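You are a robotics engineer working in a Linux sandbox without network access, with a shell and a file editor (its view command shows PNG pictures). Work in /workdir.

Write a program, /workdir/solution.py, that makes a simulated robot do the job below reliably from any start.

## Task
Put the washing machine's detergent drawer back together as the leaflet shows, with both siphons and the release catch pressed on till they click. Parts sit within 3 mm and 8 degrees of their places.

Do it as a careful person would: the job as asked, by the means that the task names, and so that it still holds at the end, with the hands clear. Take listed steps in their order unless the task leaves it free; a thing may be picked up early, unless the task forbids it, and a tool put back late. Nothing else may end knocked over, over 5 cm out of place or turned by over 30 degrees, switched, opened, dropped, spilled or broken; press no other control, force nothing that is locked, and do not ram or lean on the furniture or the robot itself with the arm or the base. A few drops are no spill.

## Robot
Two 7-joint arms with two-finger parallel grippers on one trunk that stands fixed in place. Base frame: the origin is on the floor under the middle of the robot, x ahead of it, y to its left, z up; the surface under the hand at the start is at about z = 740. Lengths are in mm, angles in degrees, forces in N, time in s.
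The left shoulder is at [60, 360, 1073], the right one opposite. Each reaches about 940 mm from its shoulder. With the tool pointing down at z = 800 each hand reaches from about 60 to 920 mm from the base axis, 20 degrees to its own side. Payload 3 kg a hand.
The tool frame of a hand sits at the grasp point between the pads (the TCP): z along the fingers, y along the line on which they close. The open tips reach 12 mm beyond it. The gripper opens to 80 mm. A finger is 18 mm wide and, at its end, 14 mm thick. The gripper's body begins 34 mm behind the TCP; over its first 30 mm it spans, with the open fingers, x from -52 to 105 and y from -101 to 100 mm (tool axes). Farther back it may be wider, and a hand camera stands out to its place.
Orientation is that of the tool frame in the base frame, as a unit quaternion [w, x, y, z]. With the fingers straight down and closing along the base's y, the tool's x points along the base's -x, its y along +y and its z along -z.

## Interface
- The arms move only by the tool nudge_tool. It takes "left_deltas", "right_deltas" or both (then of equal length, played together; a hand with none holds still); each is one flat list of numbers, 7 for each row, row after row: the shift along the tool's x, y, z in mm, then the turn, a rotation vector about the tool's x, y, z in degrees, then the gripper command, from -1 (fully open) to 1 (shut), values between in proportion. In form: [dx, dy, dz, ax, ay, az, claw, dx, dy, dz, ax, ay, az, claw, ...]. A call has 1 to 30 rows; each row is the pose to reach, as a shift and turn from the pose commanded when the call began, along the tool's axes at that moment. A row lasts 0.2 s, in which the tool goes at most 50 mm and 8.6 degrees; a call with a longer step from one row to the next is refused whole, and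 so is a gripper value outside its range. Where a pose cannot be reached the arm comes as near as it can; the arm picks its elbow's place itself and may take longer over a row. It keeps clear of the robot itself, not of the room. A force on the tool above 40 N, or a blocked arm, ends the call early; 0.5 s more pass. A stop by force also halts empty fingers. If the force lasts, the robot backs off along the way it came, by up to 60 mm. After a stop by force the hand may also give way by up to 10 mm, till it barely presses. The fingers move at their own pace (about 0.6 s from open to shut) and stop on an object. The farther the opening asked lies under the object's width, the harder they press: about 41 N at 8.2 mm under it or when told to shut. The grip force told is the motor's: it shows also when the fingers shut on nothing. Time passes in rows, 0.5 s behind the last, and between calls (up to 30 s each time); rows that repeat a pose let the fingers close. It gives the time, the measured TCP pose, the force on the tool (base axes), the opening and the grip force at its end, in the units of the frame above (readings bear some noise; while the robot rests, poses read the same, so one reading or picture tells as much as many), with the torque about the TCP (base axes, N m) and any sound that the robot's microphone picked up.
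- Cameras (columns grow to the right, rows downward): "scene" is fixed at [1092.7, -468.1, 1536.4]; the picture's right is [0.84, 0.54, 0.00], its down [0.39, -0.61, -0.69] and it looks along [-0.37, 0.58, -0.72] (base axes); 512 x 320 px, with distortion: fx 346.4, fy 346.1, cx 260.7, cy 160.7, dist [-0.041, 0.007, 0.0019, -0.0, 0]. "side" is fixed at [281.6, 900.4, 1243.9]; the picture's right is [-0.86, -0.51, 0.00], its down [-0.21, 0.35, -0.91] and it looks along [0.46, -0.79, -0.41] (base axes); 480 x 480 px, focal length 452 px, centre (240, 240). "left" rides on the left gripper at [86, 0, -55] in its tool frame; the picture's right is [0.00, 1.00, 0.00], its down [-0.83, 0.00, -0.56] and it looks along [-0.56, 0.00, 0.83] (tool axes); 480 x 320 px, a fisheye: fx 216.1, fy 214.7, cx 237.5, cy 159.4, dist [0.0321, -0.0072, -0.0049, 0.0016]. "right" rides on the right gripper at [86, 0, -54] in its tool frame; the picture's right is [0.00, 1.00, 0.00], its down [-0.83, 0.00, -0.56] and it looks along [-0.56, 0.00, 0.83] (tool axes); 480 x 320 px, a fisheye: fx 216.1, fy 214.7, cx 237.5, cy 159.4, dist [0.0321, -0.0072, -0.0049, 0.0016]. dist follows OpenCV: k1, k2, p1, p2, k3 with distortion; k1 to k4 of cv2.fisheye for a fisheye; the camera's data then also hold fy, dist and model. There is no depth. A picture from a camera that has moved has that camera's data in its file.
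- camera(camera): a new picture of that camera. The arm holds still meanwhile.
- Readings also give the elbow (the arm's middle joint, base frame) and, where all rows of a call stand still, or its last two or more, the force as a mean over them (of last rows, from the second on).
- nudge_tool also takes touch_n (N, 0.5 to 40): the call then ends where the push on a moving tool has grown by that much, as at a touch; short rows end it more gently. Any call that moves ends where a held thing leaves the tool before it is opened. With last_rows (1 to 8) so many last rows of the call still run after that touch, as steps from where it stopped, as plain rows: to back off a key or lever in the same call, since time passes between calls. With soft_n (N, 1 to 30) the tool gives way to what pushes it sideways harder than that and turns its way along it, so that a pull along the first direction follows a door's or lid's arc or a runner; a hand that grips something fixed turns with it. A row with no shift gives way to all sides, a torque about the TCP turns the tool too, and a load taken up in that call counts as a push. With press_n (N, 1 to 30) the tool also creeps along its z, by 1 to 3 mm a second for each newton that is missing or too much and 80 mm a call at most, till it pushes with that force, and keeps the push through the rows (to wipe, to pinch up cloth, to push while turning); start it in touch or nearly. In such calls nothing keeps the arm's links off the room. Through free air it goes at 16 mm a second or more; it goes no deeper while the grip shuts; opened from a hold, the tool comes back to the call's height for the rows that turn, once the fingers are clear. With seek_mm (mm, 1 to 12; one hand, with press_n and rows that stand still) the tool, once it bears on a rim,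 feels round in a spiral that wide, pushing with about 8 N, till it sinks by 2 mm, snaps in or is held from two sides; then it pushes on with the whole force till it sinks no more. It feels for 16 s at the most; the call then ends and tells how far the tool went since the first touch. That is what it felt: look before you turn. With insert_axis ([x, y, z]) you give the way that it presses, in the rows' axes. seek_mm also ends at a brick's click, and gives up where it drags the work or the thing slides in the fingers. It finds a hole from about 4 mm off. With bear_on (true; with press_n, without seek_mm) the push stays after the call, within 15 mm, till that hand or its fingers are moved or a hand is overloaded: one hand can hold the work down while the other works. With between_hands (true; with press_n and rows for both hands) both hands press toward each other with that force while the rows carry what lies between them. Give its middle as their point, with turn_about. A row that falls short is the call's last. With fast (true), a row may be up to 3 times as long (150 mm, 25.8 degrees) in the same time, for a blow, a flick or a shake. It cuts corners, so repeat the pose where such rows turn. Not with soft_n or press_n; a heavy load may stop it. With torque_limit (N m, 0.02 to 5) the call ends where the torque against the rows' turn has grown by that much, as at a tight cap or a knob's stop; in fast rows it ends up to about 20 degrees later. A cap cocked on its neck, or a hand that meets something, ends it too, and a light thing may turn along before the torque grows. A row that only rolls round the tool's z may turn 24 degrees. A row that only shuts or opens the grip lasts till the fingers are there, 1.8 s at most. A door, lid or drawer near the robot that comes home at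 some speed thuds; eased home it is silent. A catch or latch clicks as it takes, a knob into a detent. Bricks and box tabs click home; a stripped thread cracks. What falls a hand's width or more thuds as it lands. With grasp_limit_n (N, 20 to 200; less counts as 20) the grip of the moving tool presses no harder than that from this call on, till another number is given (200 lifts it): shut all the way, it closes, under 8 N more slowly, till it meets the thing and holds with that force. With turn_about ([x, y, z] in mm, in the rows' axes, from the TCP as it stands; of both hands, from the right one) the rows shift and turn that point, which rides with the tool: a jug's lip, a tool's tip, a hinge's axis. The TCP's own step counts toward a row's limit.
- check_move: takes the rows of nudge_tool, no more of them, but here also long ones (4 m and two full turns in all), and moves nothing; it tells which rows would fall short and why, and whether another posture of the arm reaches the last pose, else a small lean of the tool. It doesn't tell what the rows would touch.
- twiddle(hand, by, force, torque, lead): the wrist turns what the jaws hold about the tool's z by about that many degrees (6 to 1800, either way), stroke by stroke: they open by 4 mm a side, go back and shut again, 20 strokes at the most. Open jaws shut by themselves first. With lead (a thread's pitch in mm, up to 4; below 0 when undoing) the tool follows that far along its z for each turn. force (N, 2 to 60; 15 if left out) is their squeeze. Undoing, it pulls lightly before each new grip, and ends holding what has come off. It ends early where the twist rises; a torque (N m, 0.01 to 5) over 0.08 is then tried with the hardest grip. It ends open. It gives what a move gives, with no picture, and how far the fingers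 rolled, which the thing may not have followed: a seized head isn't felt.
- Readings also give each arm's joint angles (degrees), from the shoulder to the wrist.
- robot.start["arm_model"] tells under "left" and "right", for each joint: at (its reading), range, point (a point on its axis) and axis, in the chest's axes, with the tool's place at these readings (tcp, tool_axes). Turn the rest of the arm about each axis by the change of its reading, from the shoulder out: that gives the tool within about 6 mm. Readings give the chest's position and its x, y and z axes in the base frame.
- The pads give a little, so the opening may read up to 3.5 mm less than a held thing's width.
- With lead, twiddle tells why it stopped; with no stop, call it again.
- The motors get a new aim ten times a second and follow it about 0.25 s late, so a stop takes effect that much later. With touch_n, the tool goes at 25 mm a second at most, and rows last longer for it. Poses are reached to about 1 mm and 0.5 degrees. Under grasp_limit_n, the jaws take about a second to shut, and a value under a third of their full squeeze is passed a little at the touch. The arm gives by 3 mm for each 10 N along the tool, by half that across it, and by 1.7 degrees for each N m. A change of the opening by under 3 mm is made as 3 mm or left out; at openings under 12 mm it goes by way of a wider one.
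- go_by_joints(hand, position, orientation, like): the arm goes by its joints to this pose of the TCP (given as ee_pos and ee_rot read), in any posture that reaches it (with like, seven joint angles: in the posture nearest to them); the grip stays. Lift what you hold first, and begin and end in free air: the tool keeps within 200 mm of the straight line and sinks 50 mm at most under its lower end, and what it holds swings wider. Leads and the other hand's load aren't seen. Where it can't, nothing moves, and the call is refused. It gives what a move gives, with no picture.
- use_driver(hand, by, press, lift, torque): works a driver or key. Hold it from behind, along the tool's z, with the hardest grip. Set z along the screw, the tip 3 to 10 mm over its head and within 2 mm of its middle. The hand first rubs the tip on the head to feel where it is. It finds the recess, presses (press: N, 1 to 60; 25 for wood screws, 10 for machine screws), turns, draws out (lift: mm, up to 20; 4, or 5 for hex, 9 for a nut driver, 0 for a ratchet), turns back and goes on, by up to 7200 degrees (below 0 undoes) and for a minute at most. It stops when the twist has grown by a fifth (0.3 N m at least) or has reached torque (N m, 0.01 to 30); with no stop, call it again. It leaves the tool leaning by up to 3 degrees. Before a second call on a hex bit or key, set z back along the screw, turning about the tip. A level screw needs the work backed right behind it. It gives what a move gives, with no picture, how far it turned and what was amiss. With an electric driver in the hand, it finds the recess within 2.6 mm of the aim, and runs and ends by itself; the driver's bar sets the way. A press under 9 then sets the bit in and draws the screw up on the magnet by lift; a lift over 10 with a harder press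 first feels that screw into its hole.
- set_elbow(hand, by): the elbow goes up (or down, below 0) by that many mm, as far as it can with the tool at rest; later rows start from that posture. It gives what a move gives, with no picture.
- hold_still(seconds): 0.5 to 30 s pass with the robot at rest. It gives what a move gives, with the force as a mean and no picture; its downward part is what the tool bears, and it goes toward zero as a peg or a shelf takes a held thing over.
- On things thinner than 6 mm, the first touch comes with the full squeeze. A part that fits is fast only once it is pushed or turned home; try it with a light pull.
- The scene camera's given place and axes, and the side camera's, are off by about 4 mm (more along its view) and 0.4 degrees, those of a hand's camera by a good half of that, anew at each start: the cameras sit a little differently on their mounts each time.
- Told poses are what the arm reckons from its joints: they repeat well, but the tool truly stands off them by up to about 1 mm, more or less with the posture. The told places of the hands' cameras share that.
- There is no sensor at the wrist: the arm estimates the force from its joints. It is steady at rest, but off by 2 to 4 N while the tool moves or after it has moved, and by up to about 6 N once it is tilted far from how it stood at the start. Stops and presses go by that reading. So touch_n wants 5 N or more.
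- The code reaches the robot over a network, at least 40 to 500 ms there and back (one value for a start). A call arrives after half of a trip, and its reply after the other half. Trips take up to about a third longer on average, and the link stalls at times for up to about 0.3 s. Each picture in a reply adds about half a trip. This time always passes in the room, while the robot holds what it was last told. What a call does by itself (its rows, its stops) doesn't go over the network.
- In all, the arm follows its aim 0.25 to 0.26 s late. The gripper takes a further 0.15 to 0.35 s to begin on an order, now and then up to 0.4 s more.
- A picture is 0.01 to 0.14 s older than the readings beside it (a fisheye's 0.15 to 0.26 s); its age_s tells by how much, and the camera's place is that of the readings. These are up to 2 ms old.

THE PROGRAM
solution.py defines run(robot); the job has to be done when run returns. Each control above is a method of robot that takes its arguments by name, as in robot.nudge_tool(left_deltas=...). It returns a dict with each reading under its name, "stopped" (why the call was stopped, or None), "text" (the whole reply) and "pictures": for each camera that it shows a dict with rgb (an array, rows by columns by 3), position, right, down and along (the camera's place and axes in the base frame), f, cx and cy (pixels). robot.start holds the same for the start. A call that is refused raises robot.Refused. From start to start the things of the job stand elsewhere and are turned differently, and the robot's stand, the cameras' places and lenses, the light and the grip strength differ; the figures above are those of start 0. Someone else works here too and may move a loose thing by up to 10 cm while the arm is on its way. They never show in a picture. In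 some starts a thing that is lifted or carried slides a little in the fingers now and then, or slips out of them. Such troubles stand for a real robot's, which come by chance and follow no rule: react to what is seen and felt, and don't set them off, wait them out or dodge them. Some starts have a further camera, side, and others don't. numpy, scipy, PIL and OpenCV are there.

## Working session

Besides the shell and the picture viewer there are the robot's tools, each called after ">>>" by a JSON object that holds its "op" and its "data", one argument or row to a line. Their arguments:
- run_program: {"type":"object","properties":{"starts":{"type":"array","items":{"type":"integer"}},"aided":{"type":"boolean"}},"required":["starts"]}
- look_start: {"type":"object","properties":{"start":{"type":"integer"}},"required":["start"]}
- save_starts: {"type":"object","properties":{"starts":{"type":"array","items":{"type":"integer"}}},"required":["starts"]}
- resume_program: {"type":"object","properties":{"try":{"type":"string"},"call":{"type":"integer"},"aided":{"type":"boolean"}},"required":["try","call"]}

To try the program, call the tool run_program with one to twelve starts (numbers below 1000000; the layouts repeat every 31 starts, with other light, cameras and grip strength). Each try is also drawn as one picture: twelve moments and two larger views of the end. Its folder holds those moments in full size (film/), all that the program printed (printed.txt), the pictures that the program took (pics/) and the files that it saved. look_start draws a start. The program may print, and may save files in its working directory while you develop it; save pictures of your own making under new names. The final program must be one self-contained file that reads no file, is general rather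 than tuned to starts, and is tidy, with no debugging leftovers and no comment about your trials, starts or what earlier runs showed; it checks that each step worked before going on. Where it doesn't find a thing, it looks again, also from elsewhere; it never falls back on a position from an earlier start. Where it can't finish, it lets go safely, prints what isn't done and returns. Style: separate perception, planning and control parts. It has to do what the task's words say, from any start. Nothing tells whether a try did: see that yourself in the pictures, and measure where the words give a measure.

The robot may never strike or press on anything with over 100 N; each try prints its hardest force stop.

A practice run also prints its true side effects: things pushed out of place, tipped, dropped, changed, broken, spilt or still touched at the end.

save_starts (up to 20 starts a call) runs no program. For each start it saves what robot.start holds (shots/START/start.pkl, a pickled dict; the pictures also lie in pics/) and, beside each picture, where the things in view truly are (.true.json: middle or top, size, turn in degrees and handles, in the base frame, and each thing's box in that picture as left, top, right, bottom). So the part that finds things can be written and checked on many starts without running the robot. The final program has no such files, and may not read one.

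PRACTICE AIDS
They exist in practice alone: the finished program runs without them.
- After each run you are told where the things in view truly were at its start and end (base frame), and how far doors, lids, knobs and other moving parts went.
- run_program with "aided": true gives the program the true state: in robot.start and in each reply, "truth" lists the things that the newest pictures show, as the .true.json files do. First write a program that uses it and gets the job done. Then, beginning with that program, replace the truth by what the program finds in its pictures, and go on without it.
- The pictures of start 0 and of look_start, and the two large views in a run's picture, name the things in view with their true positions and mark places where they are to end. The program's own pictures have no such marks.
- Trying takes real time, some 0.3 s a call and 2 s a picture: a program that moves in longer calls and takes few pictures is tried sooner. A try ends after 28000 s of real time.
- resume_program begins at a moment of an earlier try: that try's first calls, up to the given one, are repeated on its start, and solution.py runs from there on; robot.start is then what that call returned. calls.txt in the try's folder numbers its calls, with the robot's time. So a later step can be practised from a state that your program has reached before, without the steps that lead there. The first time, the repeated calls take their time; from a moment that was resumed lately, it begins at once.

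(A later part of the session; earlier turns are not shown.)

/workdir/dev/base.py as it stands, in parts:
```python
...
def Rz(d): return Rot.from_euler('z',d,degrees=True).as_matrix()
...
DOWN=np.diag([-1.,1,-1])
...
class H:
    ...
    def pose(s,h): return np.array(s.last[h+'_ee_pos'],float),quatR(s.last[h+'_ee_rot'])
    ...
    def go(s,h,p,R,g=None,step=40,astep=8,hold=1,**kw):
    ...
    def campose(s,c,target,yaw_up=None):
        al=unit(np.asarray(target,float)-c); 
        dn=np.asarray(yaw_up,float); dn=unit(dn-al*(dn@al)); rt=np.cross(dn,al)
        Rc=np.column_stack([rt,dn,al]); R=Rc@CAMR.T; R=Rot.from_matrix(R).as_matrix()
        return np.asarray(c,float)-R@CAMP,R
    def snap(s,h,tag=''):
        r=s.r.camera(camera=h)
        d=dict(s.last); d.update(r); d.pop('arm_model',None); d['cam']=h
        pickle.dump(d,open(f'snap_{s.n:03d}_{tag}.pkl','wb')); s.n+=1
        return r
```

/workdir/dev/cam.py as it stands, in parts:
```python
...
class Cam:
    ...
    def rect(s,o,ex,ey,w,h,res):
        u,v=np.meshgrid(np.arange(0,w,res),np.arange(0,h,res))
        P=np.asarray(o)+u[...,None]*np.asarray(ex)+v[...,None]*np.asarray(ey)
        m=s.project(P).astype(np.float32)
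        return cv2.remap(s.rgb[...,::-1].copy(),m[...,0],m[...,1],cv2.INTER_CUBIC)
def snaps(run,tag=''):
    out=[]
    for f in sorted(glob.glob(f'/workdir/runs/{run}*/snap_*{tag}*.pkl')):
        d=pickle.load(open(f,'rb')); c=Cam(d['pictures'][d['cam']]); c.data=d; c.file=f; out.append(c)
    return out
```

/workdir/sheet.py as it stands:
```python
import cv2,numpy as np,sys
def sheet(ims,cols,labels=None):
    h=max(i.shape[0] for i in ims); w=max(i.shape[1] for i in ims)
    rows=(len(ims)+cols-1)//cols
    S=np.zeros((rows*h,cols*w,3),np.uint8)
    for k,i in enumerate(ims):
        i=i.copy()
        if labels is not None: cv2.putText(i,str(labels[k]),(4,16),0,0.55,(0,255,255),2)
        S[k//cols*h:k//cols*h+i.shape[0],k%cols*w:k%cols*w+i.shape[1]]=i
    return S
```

View /workdir/tmp/l1.png

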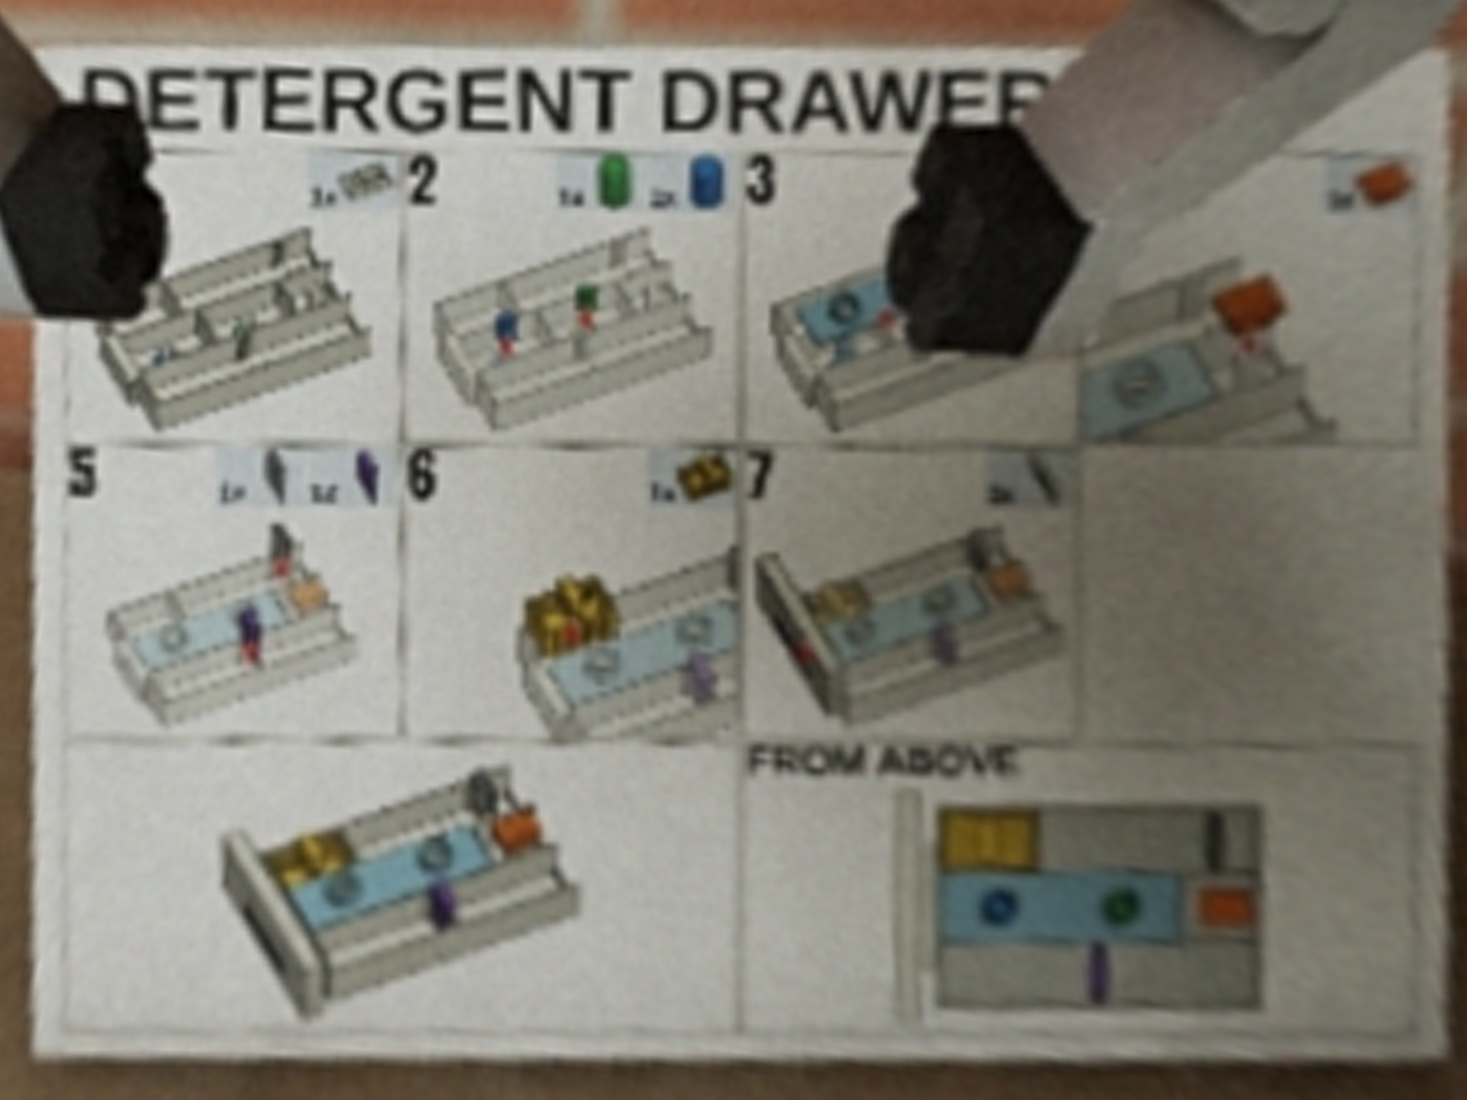

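View /workdir/tmp/l10.png

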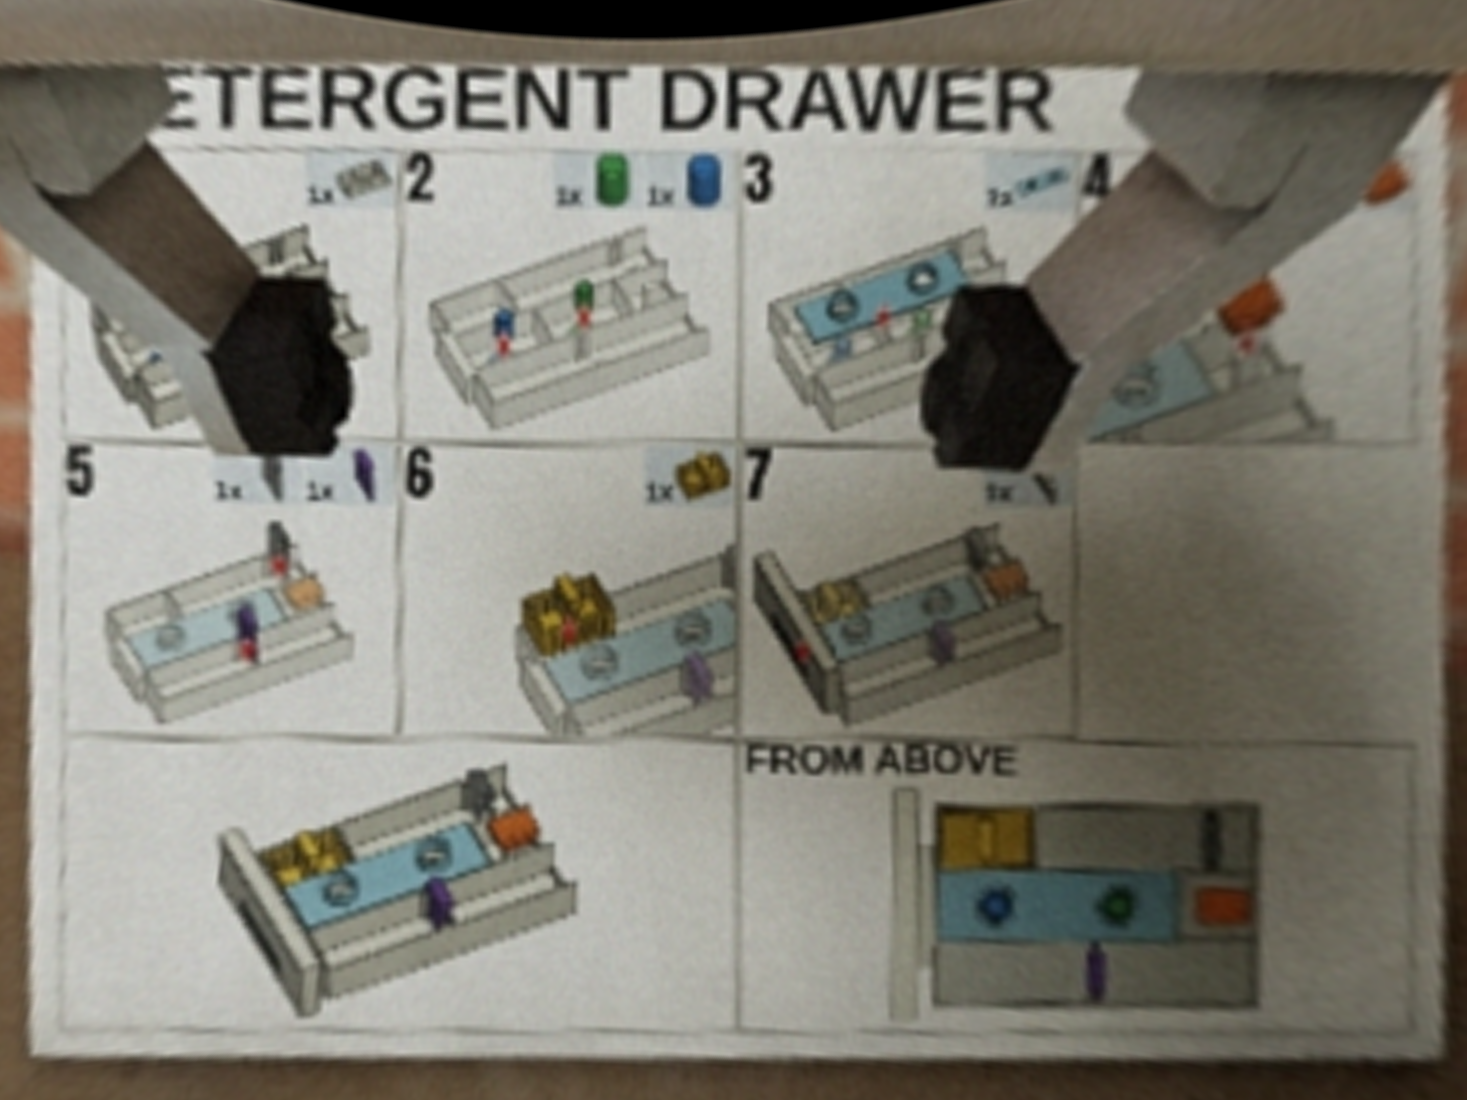

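```bash
cd /workdir; cat >> dev/base.py <<'E'
    def ok(s,h,p,R):
        rows=s.rows(h,p,R,s.grip[h],100,25)[:30]
        r=s.r.check_move(**{h+'_deltas':[float(x) for r in rows for x in r]})
        return 'fall short' not in r['text'],r['text']
    def view(s,h,t,az,el,dist,tag,zsafe=900):
        d=np.array([np.cos(np.radians(az))*np.cos(np.radians(el)),np.sin(np.radians(az))*np.cos(np.radians(el)),-np.sin(np.radians(el))])
        dn=np.array([np.cos(np.radians(az)),np.sin(np.radians(az)),0])*np.sin(np.radians(el))+np.array([0,0,np.cos(np.radians(el))])
        p,R=s.campose(np.asarray(t,float)-d*dist,t,dn)
        p0,R0=s.pose(h)
        if p0[2]<zsafe: s.go(h,[p0[0],p0[1],zsafe],R0)
        q=p.copy(); q[2]=max(q[2],zsafe)
        good,txt=s.ok(h,q,R)
        if not good: print('skip',tag,az,el,txt[:150]); return
        s.go(h,q,R); s.go(h,p,R); s.snap(h,tag)
def things(r): return {t['name']:t for t in r['truth']}
E
cat > dev/e1.py <<'E'
def run(robot):
    h=H(robot); T=things(robot.start)
    sh=T['detergent drawer shell']; c=np.array(sh['centre']); R=Rz(sh['yaw']); y=sh['yaw']
    h.go('right',[450,-520,1050],DOWN)
    for x in (-95,-40,30,95):
        h.view('left',c+R@[x,0,20],y,88,175,'shell')
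    for x in (-110,-50,30,100):
        h.view('left',c+R@[x,0,0],y,55,165,'shell')
    for x in (-100,0,90):
        h.view('left',c+R@[x,0,0],y-70,55,175,'shell')
    h.view('left',c+R@[-125,0,0],y-90,40,185,'shell')
    h.view('left',c+R@[100,0,0],y-45,55,175,'shell')
    for x in (-100,0,90):
        h.view('left',c+R@[x,0,0],y+70,55,175,'shell')
    for x in (-100,0,90):
        h.view('left',c+R@[x,0,0],y+120,60,175,'shell')
    for x in (-100,0,90):
        h.view('left',c+R@[x,0,0],y+170,60,175,'shell')
E
cat dev/base.py dev/e1.py > solution.py
```

```text
(no output)
```

>>> {"op": "run_program", "data": {
  "starts": [5],
  "aided": true
}}

```text
start 5: the program ran to its end; ended at 82 s after 91 calls; force stops 0; side effects: none; picture: runs/006_start5/film.png
truly, at the start (base frame, mm): detergent drawer shell middle [613.0, 23.0, 760.0], turned -15.0 degrees; liquid gate middle [818.0, -261.0, 774.0], turned -82.0 degrees; fluff sieve middle [827.0, -331.0, 774.0], turned -82.0 degrees; tab basket middle [727.0, -178.0, 767.0], turned -59.0 degrees; siphon cover middle [710.0, 234.0, 750.0], turned 163.0 degrees; front panel middle [579.0, 390.0, 773.0], turned -20.0 degrees; blue siphon middle [828.0, 88.0, 749.0], turned 151.0 degrees; green siphon middle [871.0, -116.0, 749.0], turned -18.0 degrees; release catch middle [814.0, -181.0, 751.0], turned -48.0 degrees; slotted block middle [823.0, -296.0, 750.0], turned -82.0 degrees
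truly, at the end (base frame, mm): detergent drawer shell middle [613.0, 23.0, 760.0], turned -15.0 degrees; liquid gate middle [818.0, -261.0, 774.0], turned -82.0 degrees; fluff sieve middle [827.0, -331.0, 774.0], turned -82.0 degrees; tab basket middle [727.0, -178.0, 767.0], turned -59.0 degrees; siphon cover middle [710.0, 234.0, 750.0], turned 163.0 degrees; front panel middle [579.0, 390.0, 773.0], turned -20.0 degrees; blue siphon middle [828.0, 88.0, 749.0], turned 151.0 degrees; green siphon middle [871.0, -116.0, 749.0], turned -18.0 degrees; release catch middle [814.0, -181.0, 751.0], turned -48.0 degrees; drawer leaflet middle [1036.0, 19.0, 873.0], turned -93.0 degrees; slotted block middle [823.0, -296.0, 750.0], turned -82.0 degrees
skip shell -15.0 88 left hand would fall short: row 1 (row 1: the arm is stretched; short by 28.0 mm and 0.0 degrees; no clear posture reaches the last pose from here; it
skip shell -15.0 88 left hand would fall short: row 1, 2 (row 1: the arm is stretched; short by 25.0 mm and 0.0 degrees; no clear posture reaches the last pose from here)
skip shell 155.0 60 left hand would fall short: row 2, 3 (row 2: joint 7 at its end (1 is at the shoulder); short by 43.0 mm and 11.0 degrees; another posture of the arm 
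skip shell 155.0 60 left hand would fall short: row 2, 3 (row 2: joint 7 at its end (1 is at the shoulder); short by 26.0 mm and 15.0 degrees; another posture of the arm 
skip shell 155.0 60 left hand would fall short: row 2, 3 (row 2: joint 7 at its end (1 is at the shoulder); short by 2.0 mm and 18.0 degrees; another posture of the arm r
```

```bash
cd /workdir/dev; cat > show.py <<'E'
import sys; sys.path.append('/workdir')
from cam import *
from sheet import sheet
def show(run,idx,out,scale=2,cols=2,crop=None,tag='',gamma=1):
    S=snaps(run,tag); ims=[]
    idx=list(idx) if idx is not None else list(range(len(S)))
    idx=[k for k in idx if k<len(S)]
    for k in idx:
        im=S[k].rgb[...,::-1]
        if crop: im=im[crop[1]:crop[3],crop[0]:crop[2]]
        im=cv2.resize(im,None,fx=scale,fy=scale,interpolation=cv2.INTER_CUBIC)
        if gamma!=1: im=(255*(im/255.)**gamma).astype(np.uint8)
        ims.append(im)
    cv2.imwrite('/workdir/tmp/'+out+'.png',sheet(ims,cols,idx))
E
python3 -c "
from show import *
show('006',range(0,6),'a',2.2,2,(40,0,440,270),gamma=0.8); show('006',range(6,12),'b',2.2,2,(40,0,440,270),gamma=0.8); show('006',range(12,18),'c',2.2,2,(40,0,440,270),gamma=0.8)"
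```

```text
(no output)
```

View /workdir/tmp/a.png

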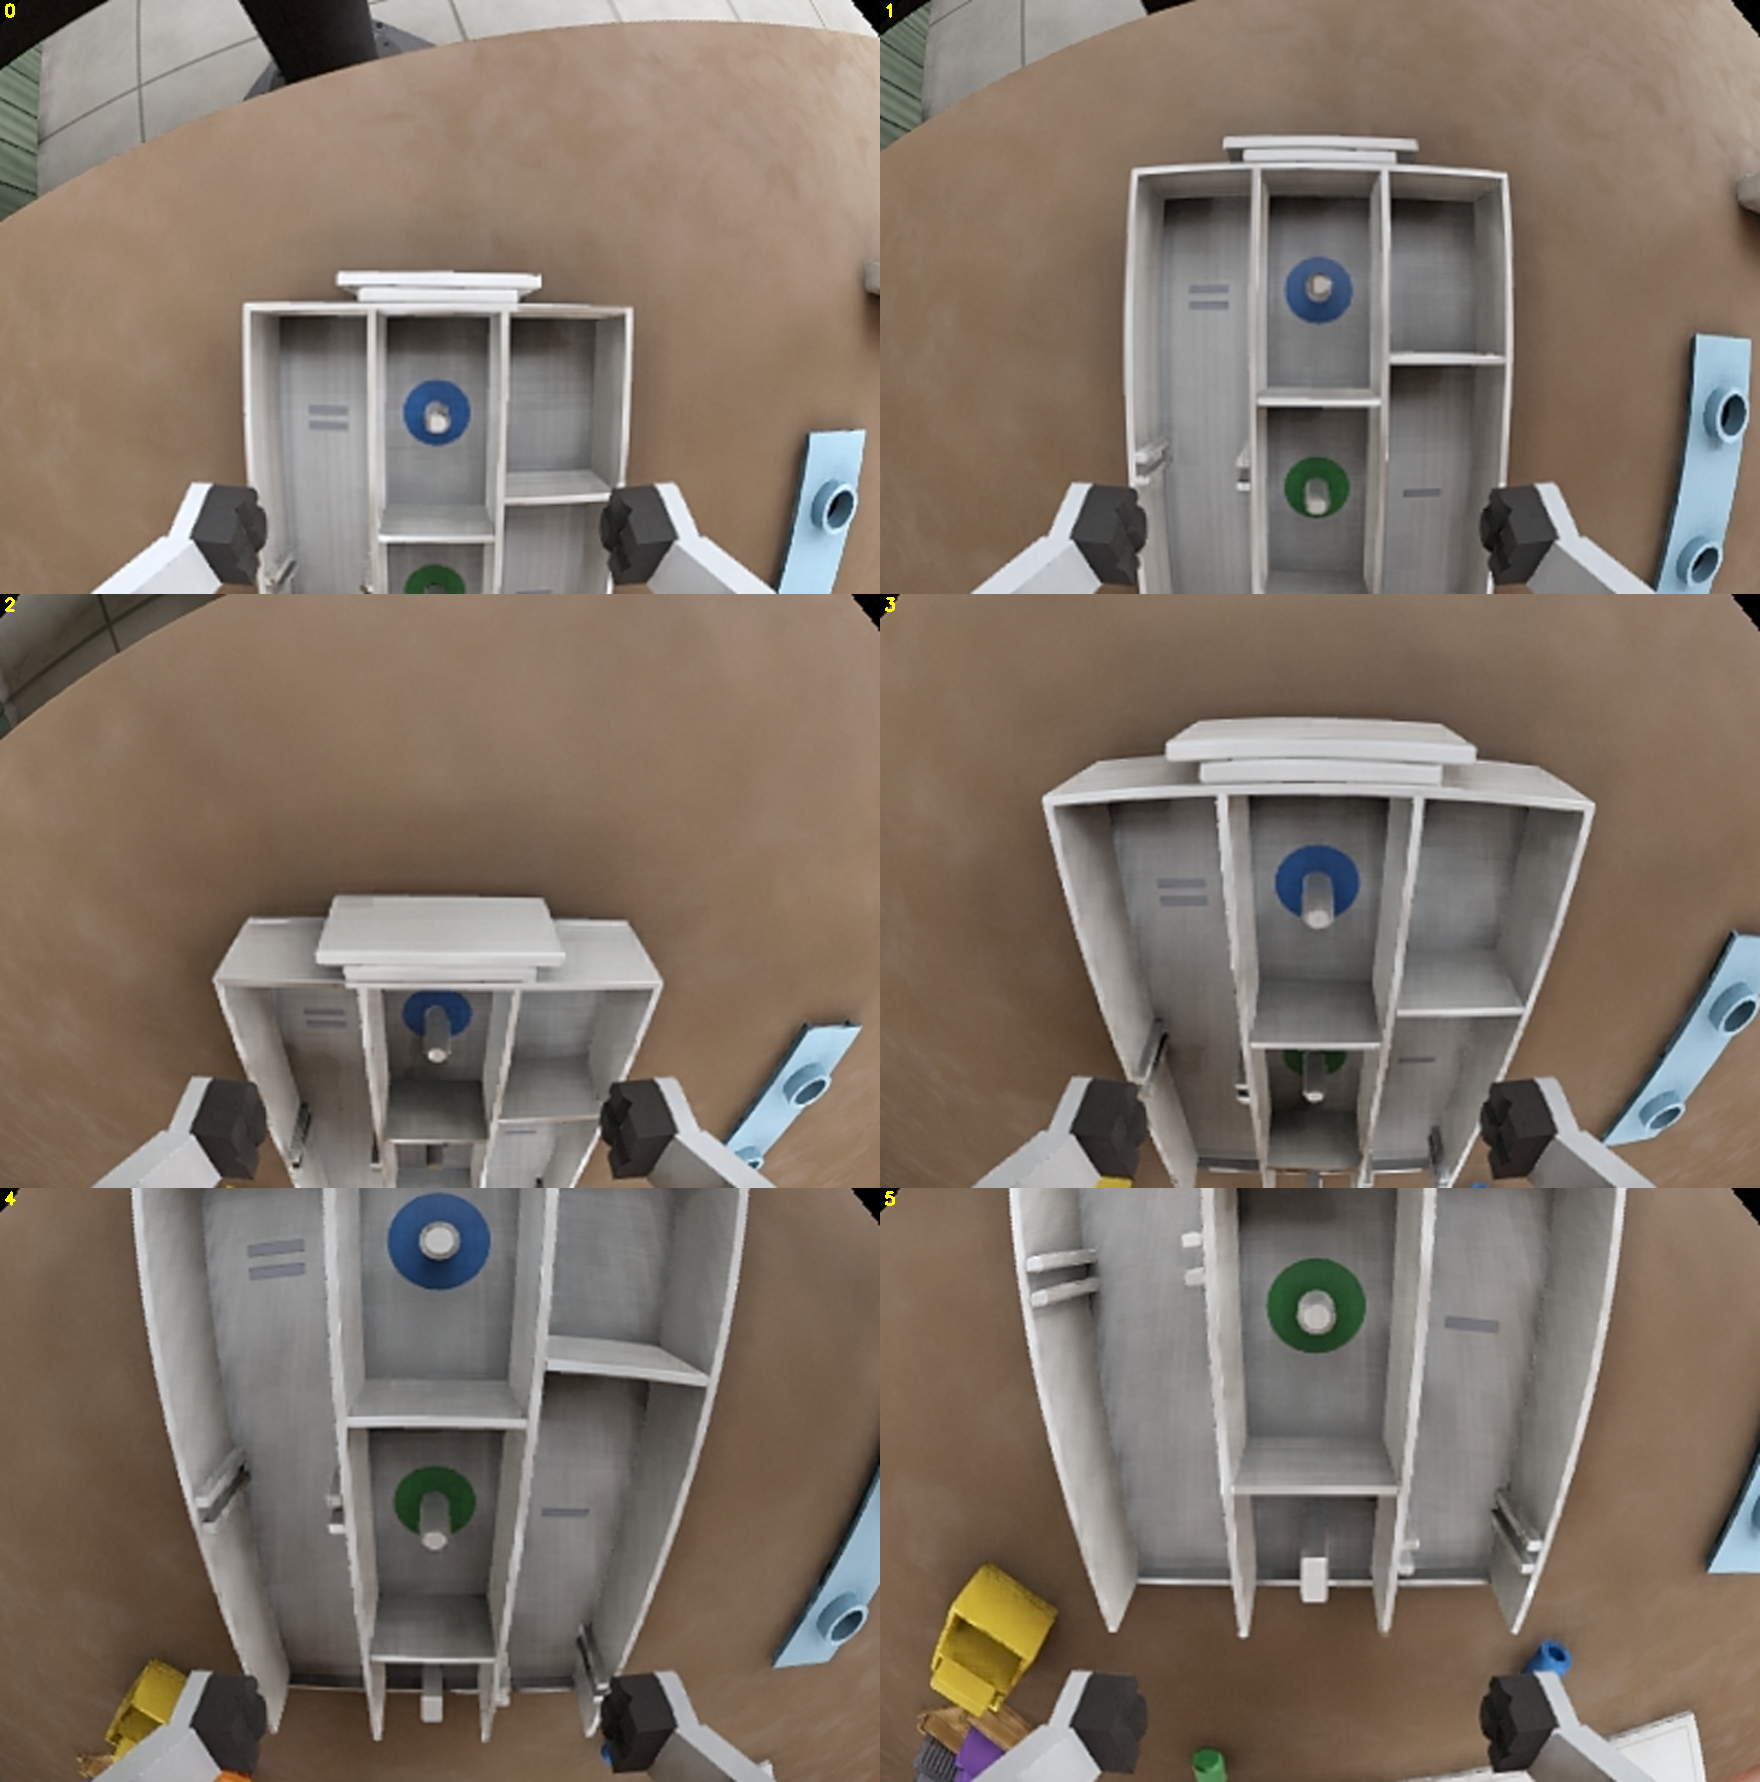

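View /workdir/tmp/b.png

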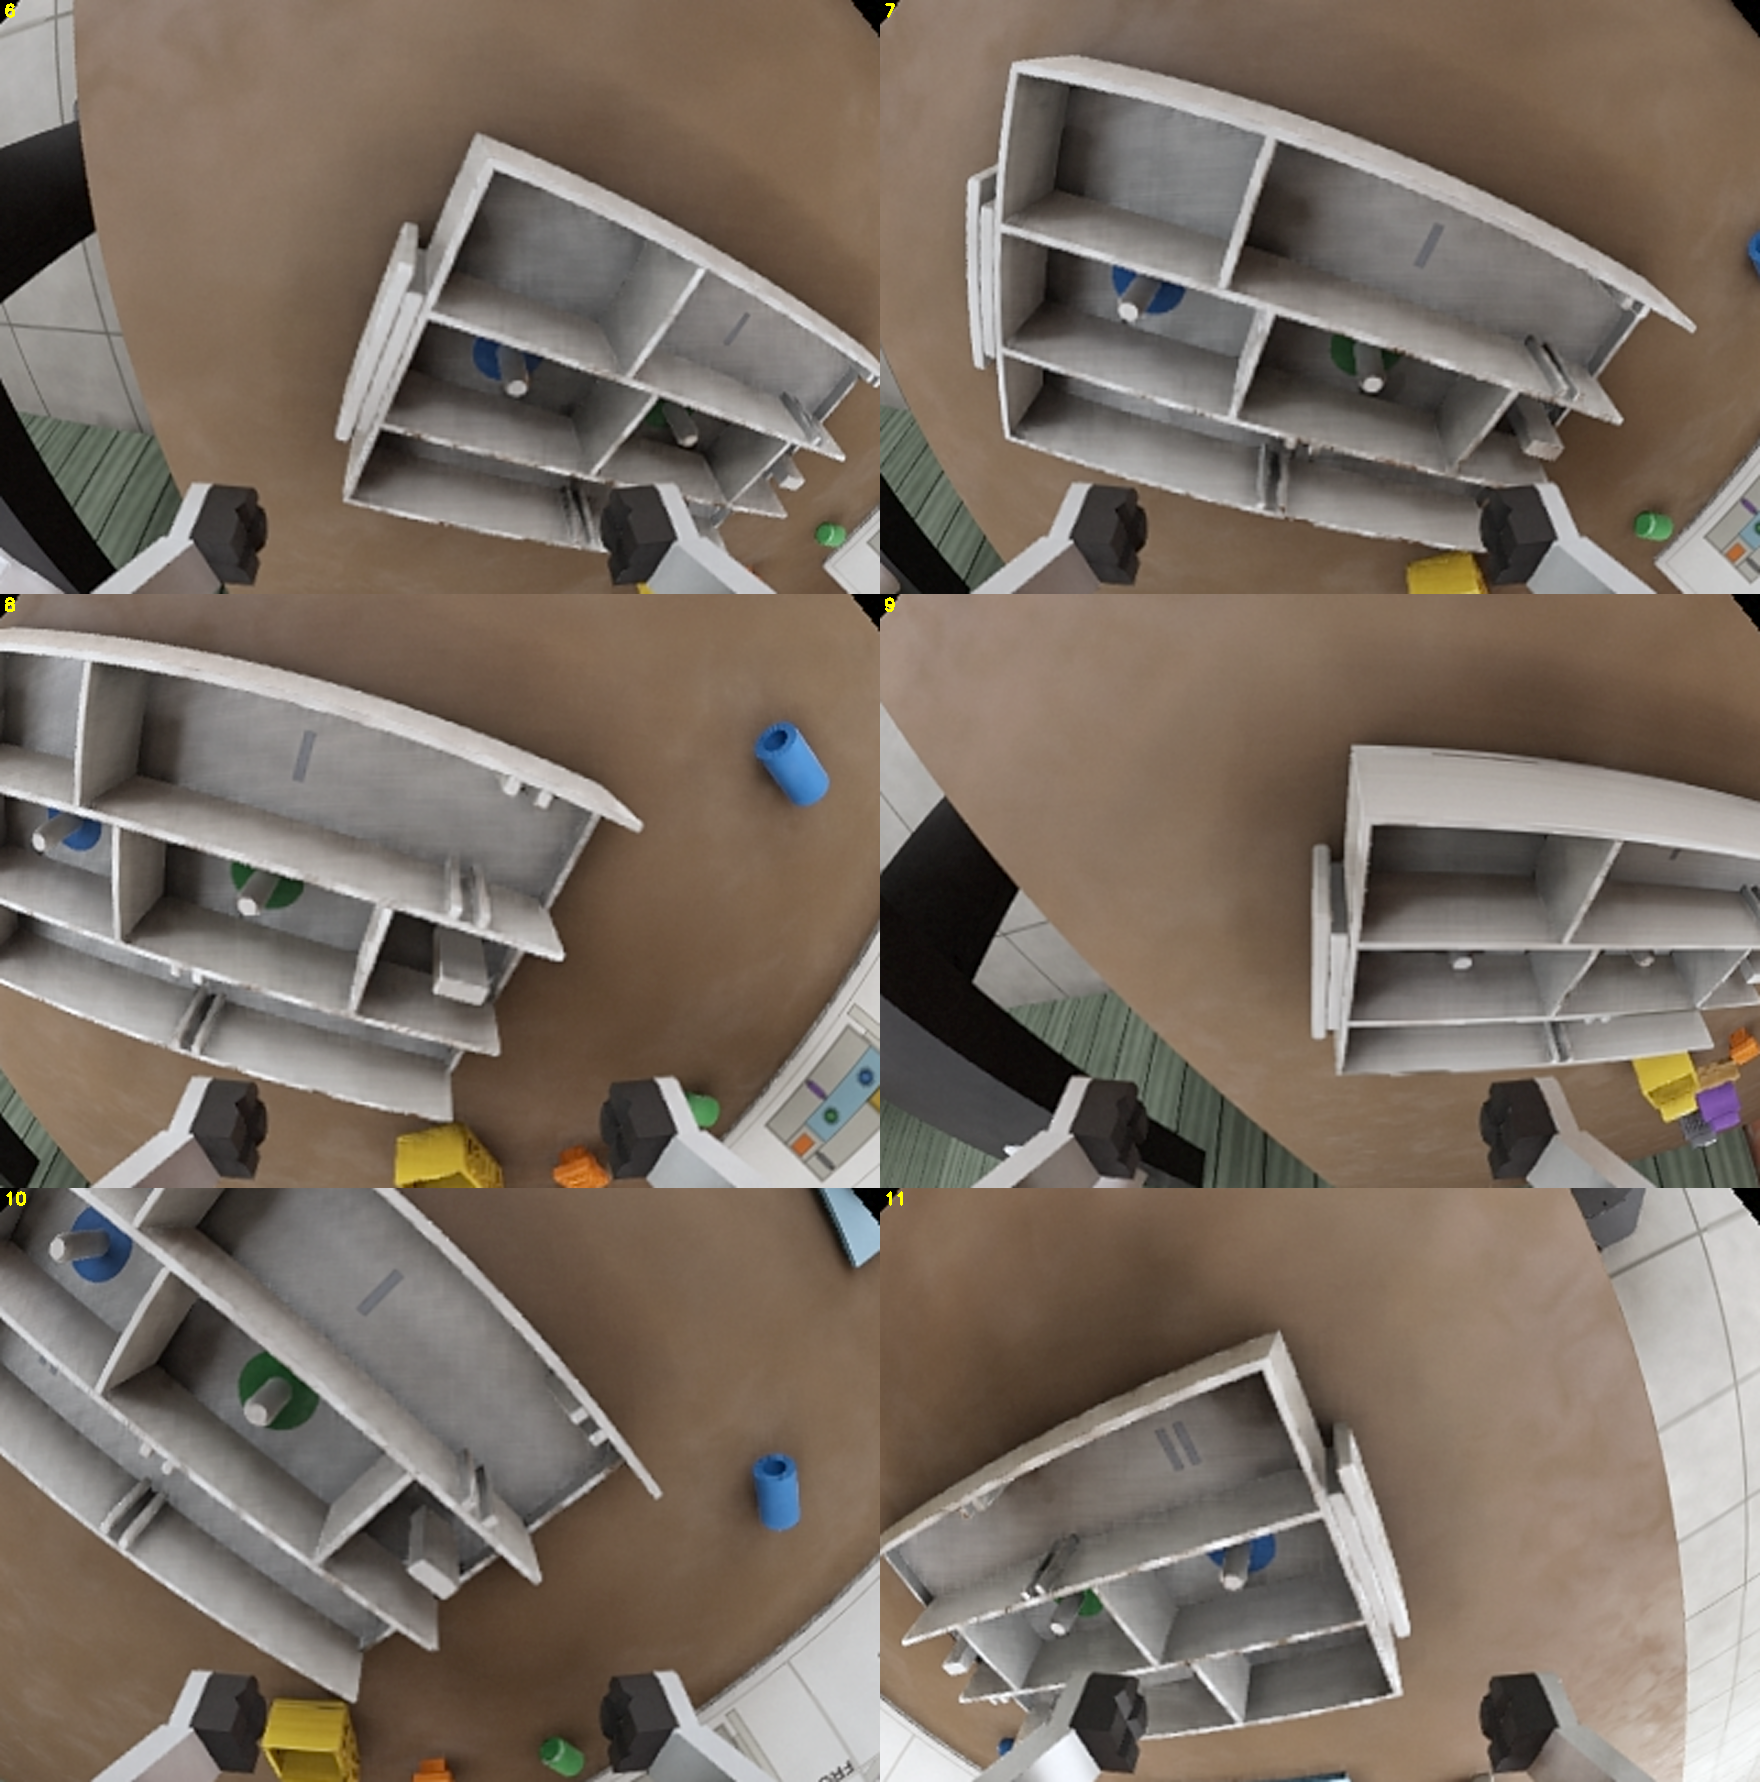

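```bash
cd /workdir; cat > dev/e1.py <<'E'
def run(robot):
    h=H(robot); T=things(robot.start)
    first=T['siphon cover']['centre'][0]<600
    names=['siphon cover','blue siphon','green siphon','release catch'] if first else ['front panel','tab basket','liquid gate','fluff sieve']
    for n in names:
        t=T[n]; c=np.array(t['centre']); hand='left' if c[1]>0 else 'right'; other='right' if hand=='left' else 'left'
        p,R=h.pose(other); h.go(other,[p[0],p[1],max(p[2],950)],R)
        h.go(other,[450,520 if other=='left' else -520,1050],DOWN)
        y0=-20 if hand=='left' else 20
        big=n in('front panel',)
        tall=t['foot_top_z'][1]-c[2]
        for az,el in ((-90,50),(-45,50),(0,50),(0,80),(45,50),(90,50),(130 if hand=='right' else -130,50),(90,30),(-90,30),(0,30)):
            h.view(hand,c,y0+az,el,(175 if big else 135+tall*0.7)+(45 if el<40 else 0),n.replace(' ','_'))
    if not first:
        for hand,R in (('left',DOWN),('right',DOWN)):
            p,Q=h.pose(hand); h.go(hand,[p[0],p[1],1000],Q)
        h.go('left',[560,260,1050],DOWN)
        for yaw in (0,45,90,-90):
            h.go('right',[560,-60,1000],Rz(yaw)@DOWN)
            p,R=h.campose([560,190,1030],[560,-60,1030],[0,0,1])
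            h.go('left',p,R); h.snap('left','hand')
        h.go('right',[560,-60,1000],DOWN,g=0.5,hold=5); h.snap('left','hand'); h.snap('right','hand')
        h.go('right',[560,-60,1000],Rz(90)@DOWN,g=0.5); h.snap('left','hand')
        h.go('right',[560,-60,1000],Rz(90)@DOWN,g=1,hold=5); h.snap('left','hand'); h.snap('right','hand')
E
cat dev/base.py dev/e1.py > solution.py
```

```text
(no output)
```

>>> {"op": "run_program", "data": {
  "starts": [30,10],
  "aided": true
}}

```text
start 30: the program ran to its end; ended at 232 s after 187 calls; force stops 0; side effects: none; picture: runs/007_start30/film.png
truly, at the start (base frame, mm): detergent drawer shell middle [657.0, 15.0, 760.0], turned 13.0 degrees; liquid gate middle [812.0, -159.0, 774.0], turned -114.0 degrees; fluff sieve middle [783.0, -222.0, 774.0], turned -114.0 degrees; tab basket middle [817.0, -420.0, 767.0], turned 150.0 degrees; siphon cover middle [539.0, 378.0, 750.0], turned 109.0 degrees; front panel middle [698.0, 364.0, 773.0], turned 5.0 degrees; blue siphon middle [535.0, 165.0, 749.0], turned 118.0 degrees; green siphon middle [658.0, -297.0, 749.0], turned -37.0 degrees; release catch middle [709.0, -231.0, 751.0], turned 107.0 degrees; slotted block middle [797.0, -190.0, 750.0], turned -114.0 degrees
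truly, at the end (base frame, mm): detergent drawer shell middle [657.0, 15.0, 760.0], turned 13.0 degrees; liquid gate middle [812.0, -159.0, 774.0], turned -114.0 degrees; fluff sieve middle [783.0, -222.0, 774.0], turned -114.0 degrees; tab basket middle [817.0, -420.0, 767.0], turned 150.0 degrees; siphon cover middle [539.0, 378.0, 750.0], turned 109.0 degrees; front panel middle [698.0, 364.0, 773.0], turned 5.0 degrees; blue siphon middle [535.0, 165.0, 749.0], turned 118.0 degrees; green siphon middle [658.0, -297.0, 749.0], turned -37.0 degrees; release catch middle [709.0, -231.0, 751.0], turned 107.0 degrees; slotted block middle [797.0, -190.0, 750.0], turned -114.0 degrees
skip siphon_cover -150 50 left hand would fall short: row 5, 6 (row 5: joint 2, 7 at its end (1 is at the shoulder); short by 2.0 mm and 16.0 degrees; another posture of the ar
skip siphon_cover -110 30 left hand would fall short: row 5, 6, 7, 8 (row 5: joint 2, 7 at its end (1 is at the shoulder); short by 7.0 mm and 11.0 degrees; another posture of 
short left 30.8 0.6 [163.6, -22.4, -142.6, 132.7, -35.0, 34.0, 118.6]
skip blue_siphon -150 50 left hand would fall short: row 1, 2, 3, 4, 5, 6 (row 1: joint 1, 7 at its end (1 is at the shoulder); short by 2.0 mm and 12.0 degrees; another postu
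skip blue_siphon 70 30 left hand would fall short: row 1 (row 1: joint 1, 7 at its end (1 is at the shoulder); short by 45.0 mm and 15.0 degrees; another posture of the arm 
skip release_catch -70 30 right hand would fall short: row 7, 8 (row 7: joint 7 at its end (1 is at the shoulder); short by 3.0 mm and 5.0 degrees; another posture of the arm r

start 10: the program ran to its end; ended at 303 s after 221 calls; force stops 0; side effects: none; picture: runs/007_start10/film.png
truly, at the start (base frame, mm): detergent drawer shell middle [676.0, -80.0, 760.0], turned -116.0 degrees; liquid gate middle [714.0, -276.0, 774.0], turned -98.0 degrees; fluff sieve middle [704.0, -345.0, 774.0], turned -98.0 degrees; tab basket middle [697.0, -511.0, 767.0], turned -120.0 degrees; siphon cover middle [800.0, 409.0, 750.0], turned 23.0 degrees; front panel middle [532.0, 224.0, 773.0], turned 147.0 degrees; blue siphon middle [765.0, 193.0, 749.0], turned -115.0 degrees; green siphon middle [729.0, -420.0, 749.0], turned -47.0 degrees; release catch middle [791.0, -337.0, 751.0], turned -106.0 degrees; slotted block middle [709.0, -310.0, 750.0], turned -98.0 degrees
truly, at the end (base frame, mm): detergent drawer shell middle [676.0, -80.0, 760.0], turned -116.0 degrees; liquid gate middle [714.0, -276.0, 774.0], turned -98.0 degrees; fluff sieve middle [704.0, -345.0, 774.0], turned -98.0 degrees; tab basket middle [697.0, -511.0, 767.0], turned -120.0 degrees; siphon cover middle [800.0, 409.0, 750.0], turned 23.0 degrees; front panel middle [532.0, 224.0, 773.0], turned 147.0 degrees; blue siphon middle [765.0, 193.0, 749.0], turned -115.0 degrees; release catch middle [791.0, -337.0, 751.0], turned -106.0 degrees; slotted block middle [709.0, -310.0, 750.0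], turned -98.0 degrees
skip front_panel -150 50 left hand would fall short: row 4, 5, 6 (row 4: joint 2, 7 at its end (1 is at the shoulder); short by 3.0 mm and 12.0 degrees; another posture of the
skip fluff_sieve -70 30 right hand would fall short: row 7, 8 (row 7: joint 7 at its end (1 is at the shoulder); short by 9.0 mm and 11.0 degrees; another posture of the arm
```

```bash
cd /workdir/dev; cat >> show.py <<'E'
def virt(c,t,half,n):
    """pinhole view centred on t, upright; half = half width in mm at the target"""
    t=np.asarray(t,float); a=t-c.p; a/=np.linalg.norm(a)
    ex=np.cross(a,[0,0,1.]); ex/=np.linalg.norm(ex); ey=np.cross(a,ex)
    hw,hh=half if isinstance(half,tuple) else (half,half)
    return c.rect(t-ex*hw-ey*hh,ex,ey,2*hw,2*hh,2*hw/n)
def part(run,name,out,half,n,cols,idx=None,gamma=0.8):
    S=snaps(run,name.replace(' ','_')); t=[x for x in S[0].data['truth'] if x['name']==name][0]
    idx=range(len(S)) if idx is None else idx
    ims=[(255*(virt(S[k],t['centre'],half,n)/255.)**gamma).astype(np.uint8) for k in idx]
    def lab(c):
        d=c.p-t['centre']; return f"{np.degrees(np.arctan2(d[1],d[0]))-t['yaw']:.0f}"
    cv2.imwrite('/workdir/tmp/'+out+'.png',sheet(ims,cols,[f'{k} from {lab(S[k])}' for k in idx]))
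E
python3 -c "
from show import *
part('007_start30','siphon cover','a',(100,70),560,3)
part('007_start30','release catch','b',30,330,5)
part('007_start30','green siphon','c',22,280,5)
"
```

```text
(no output)
```

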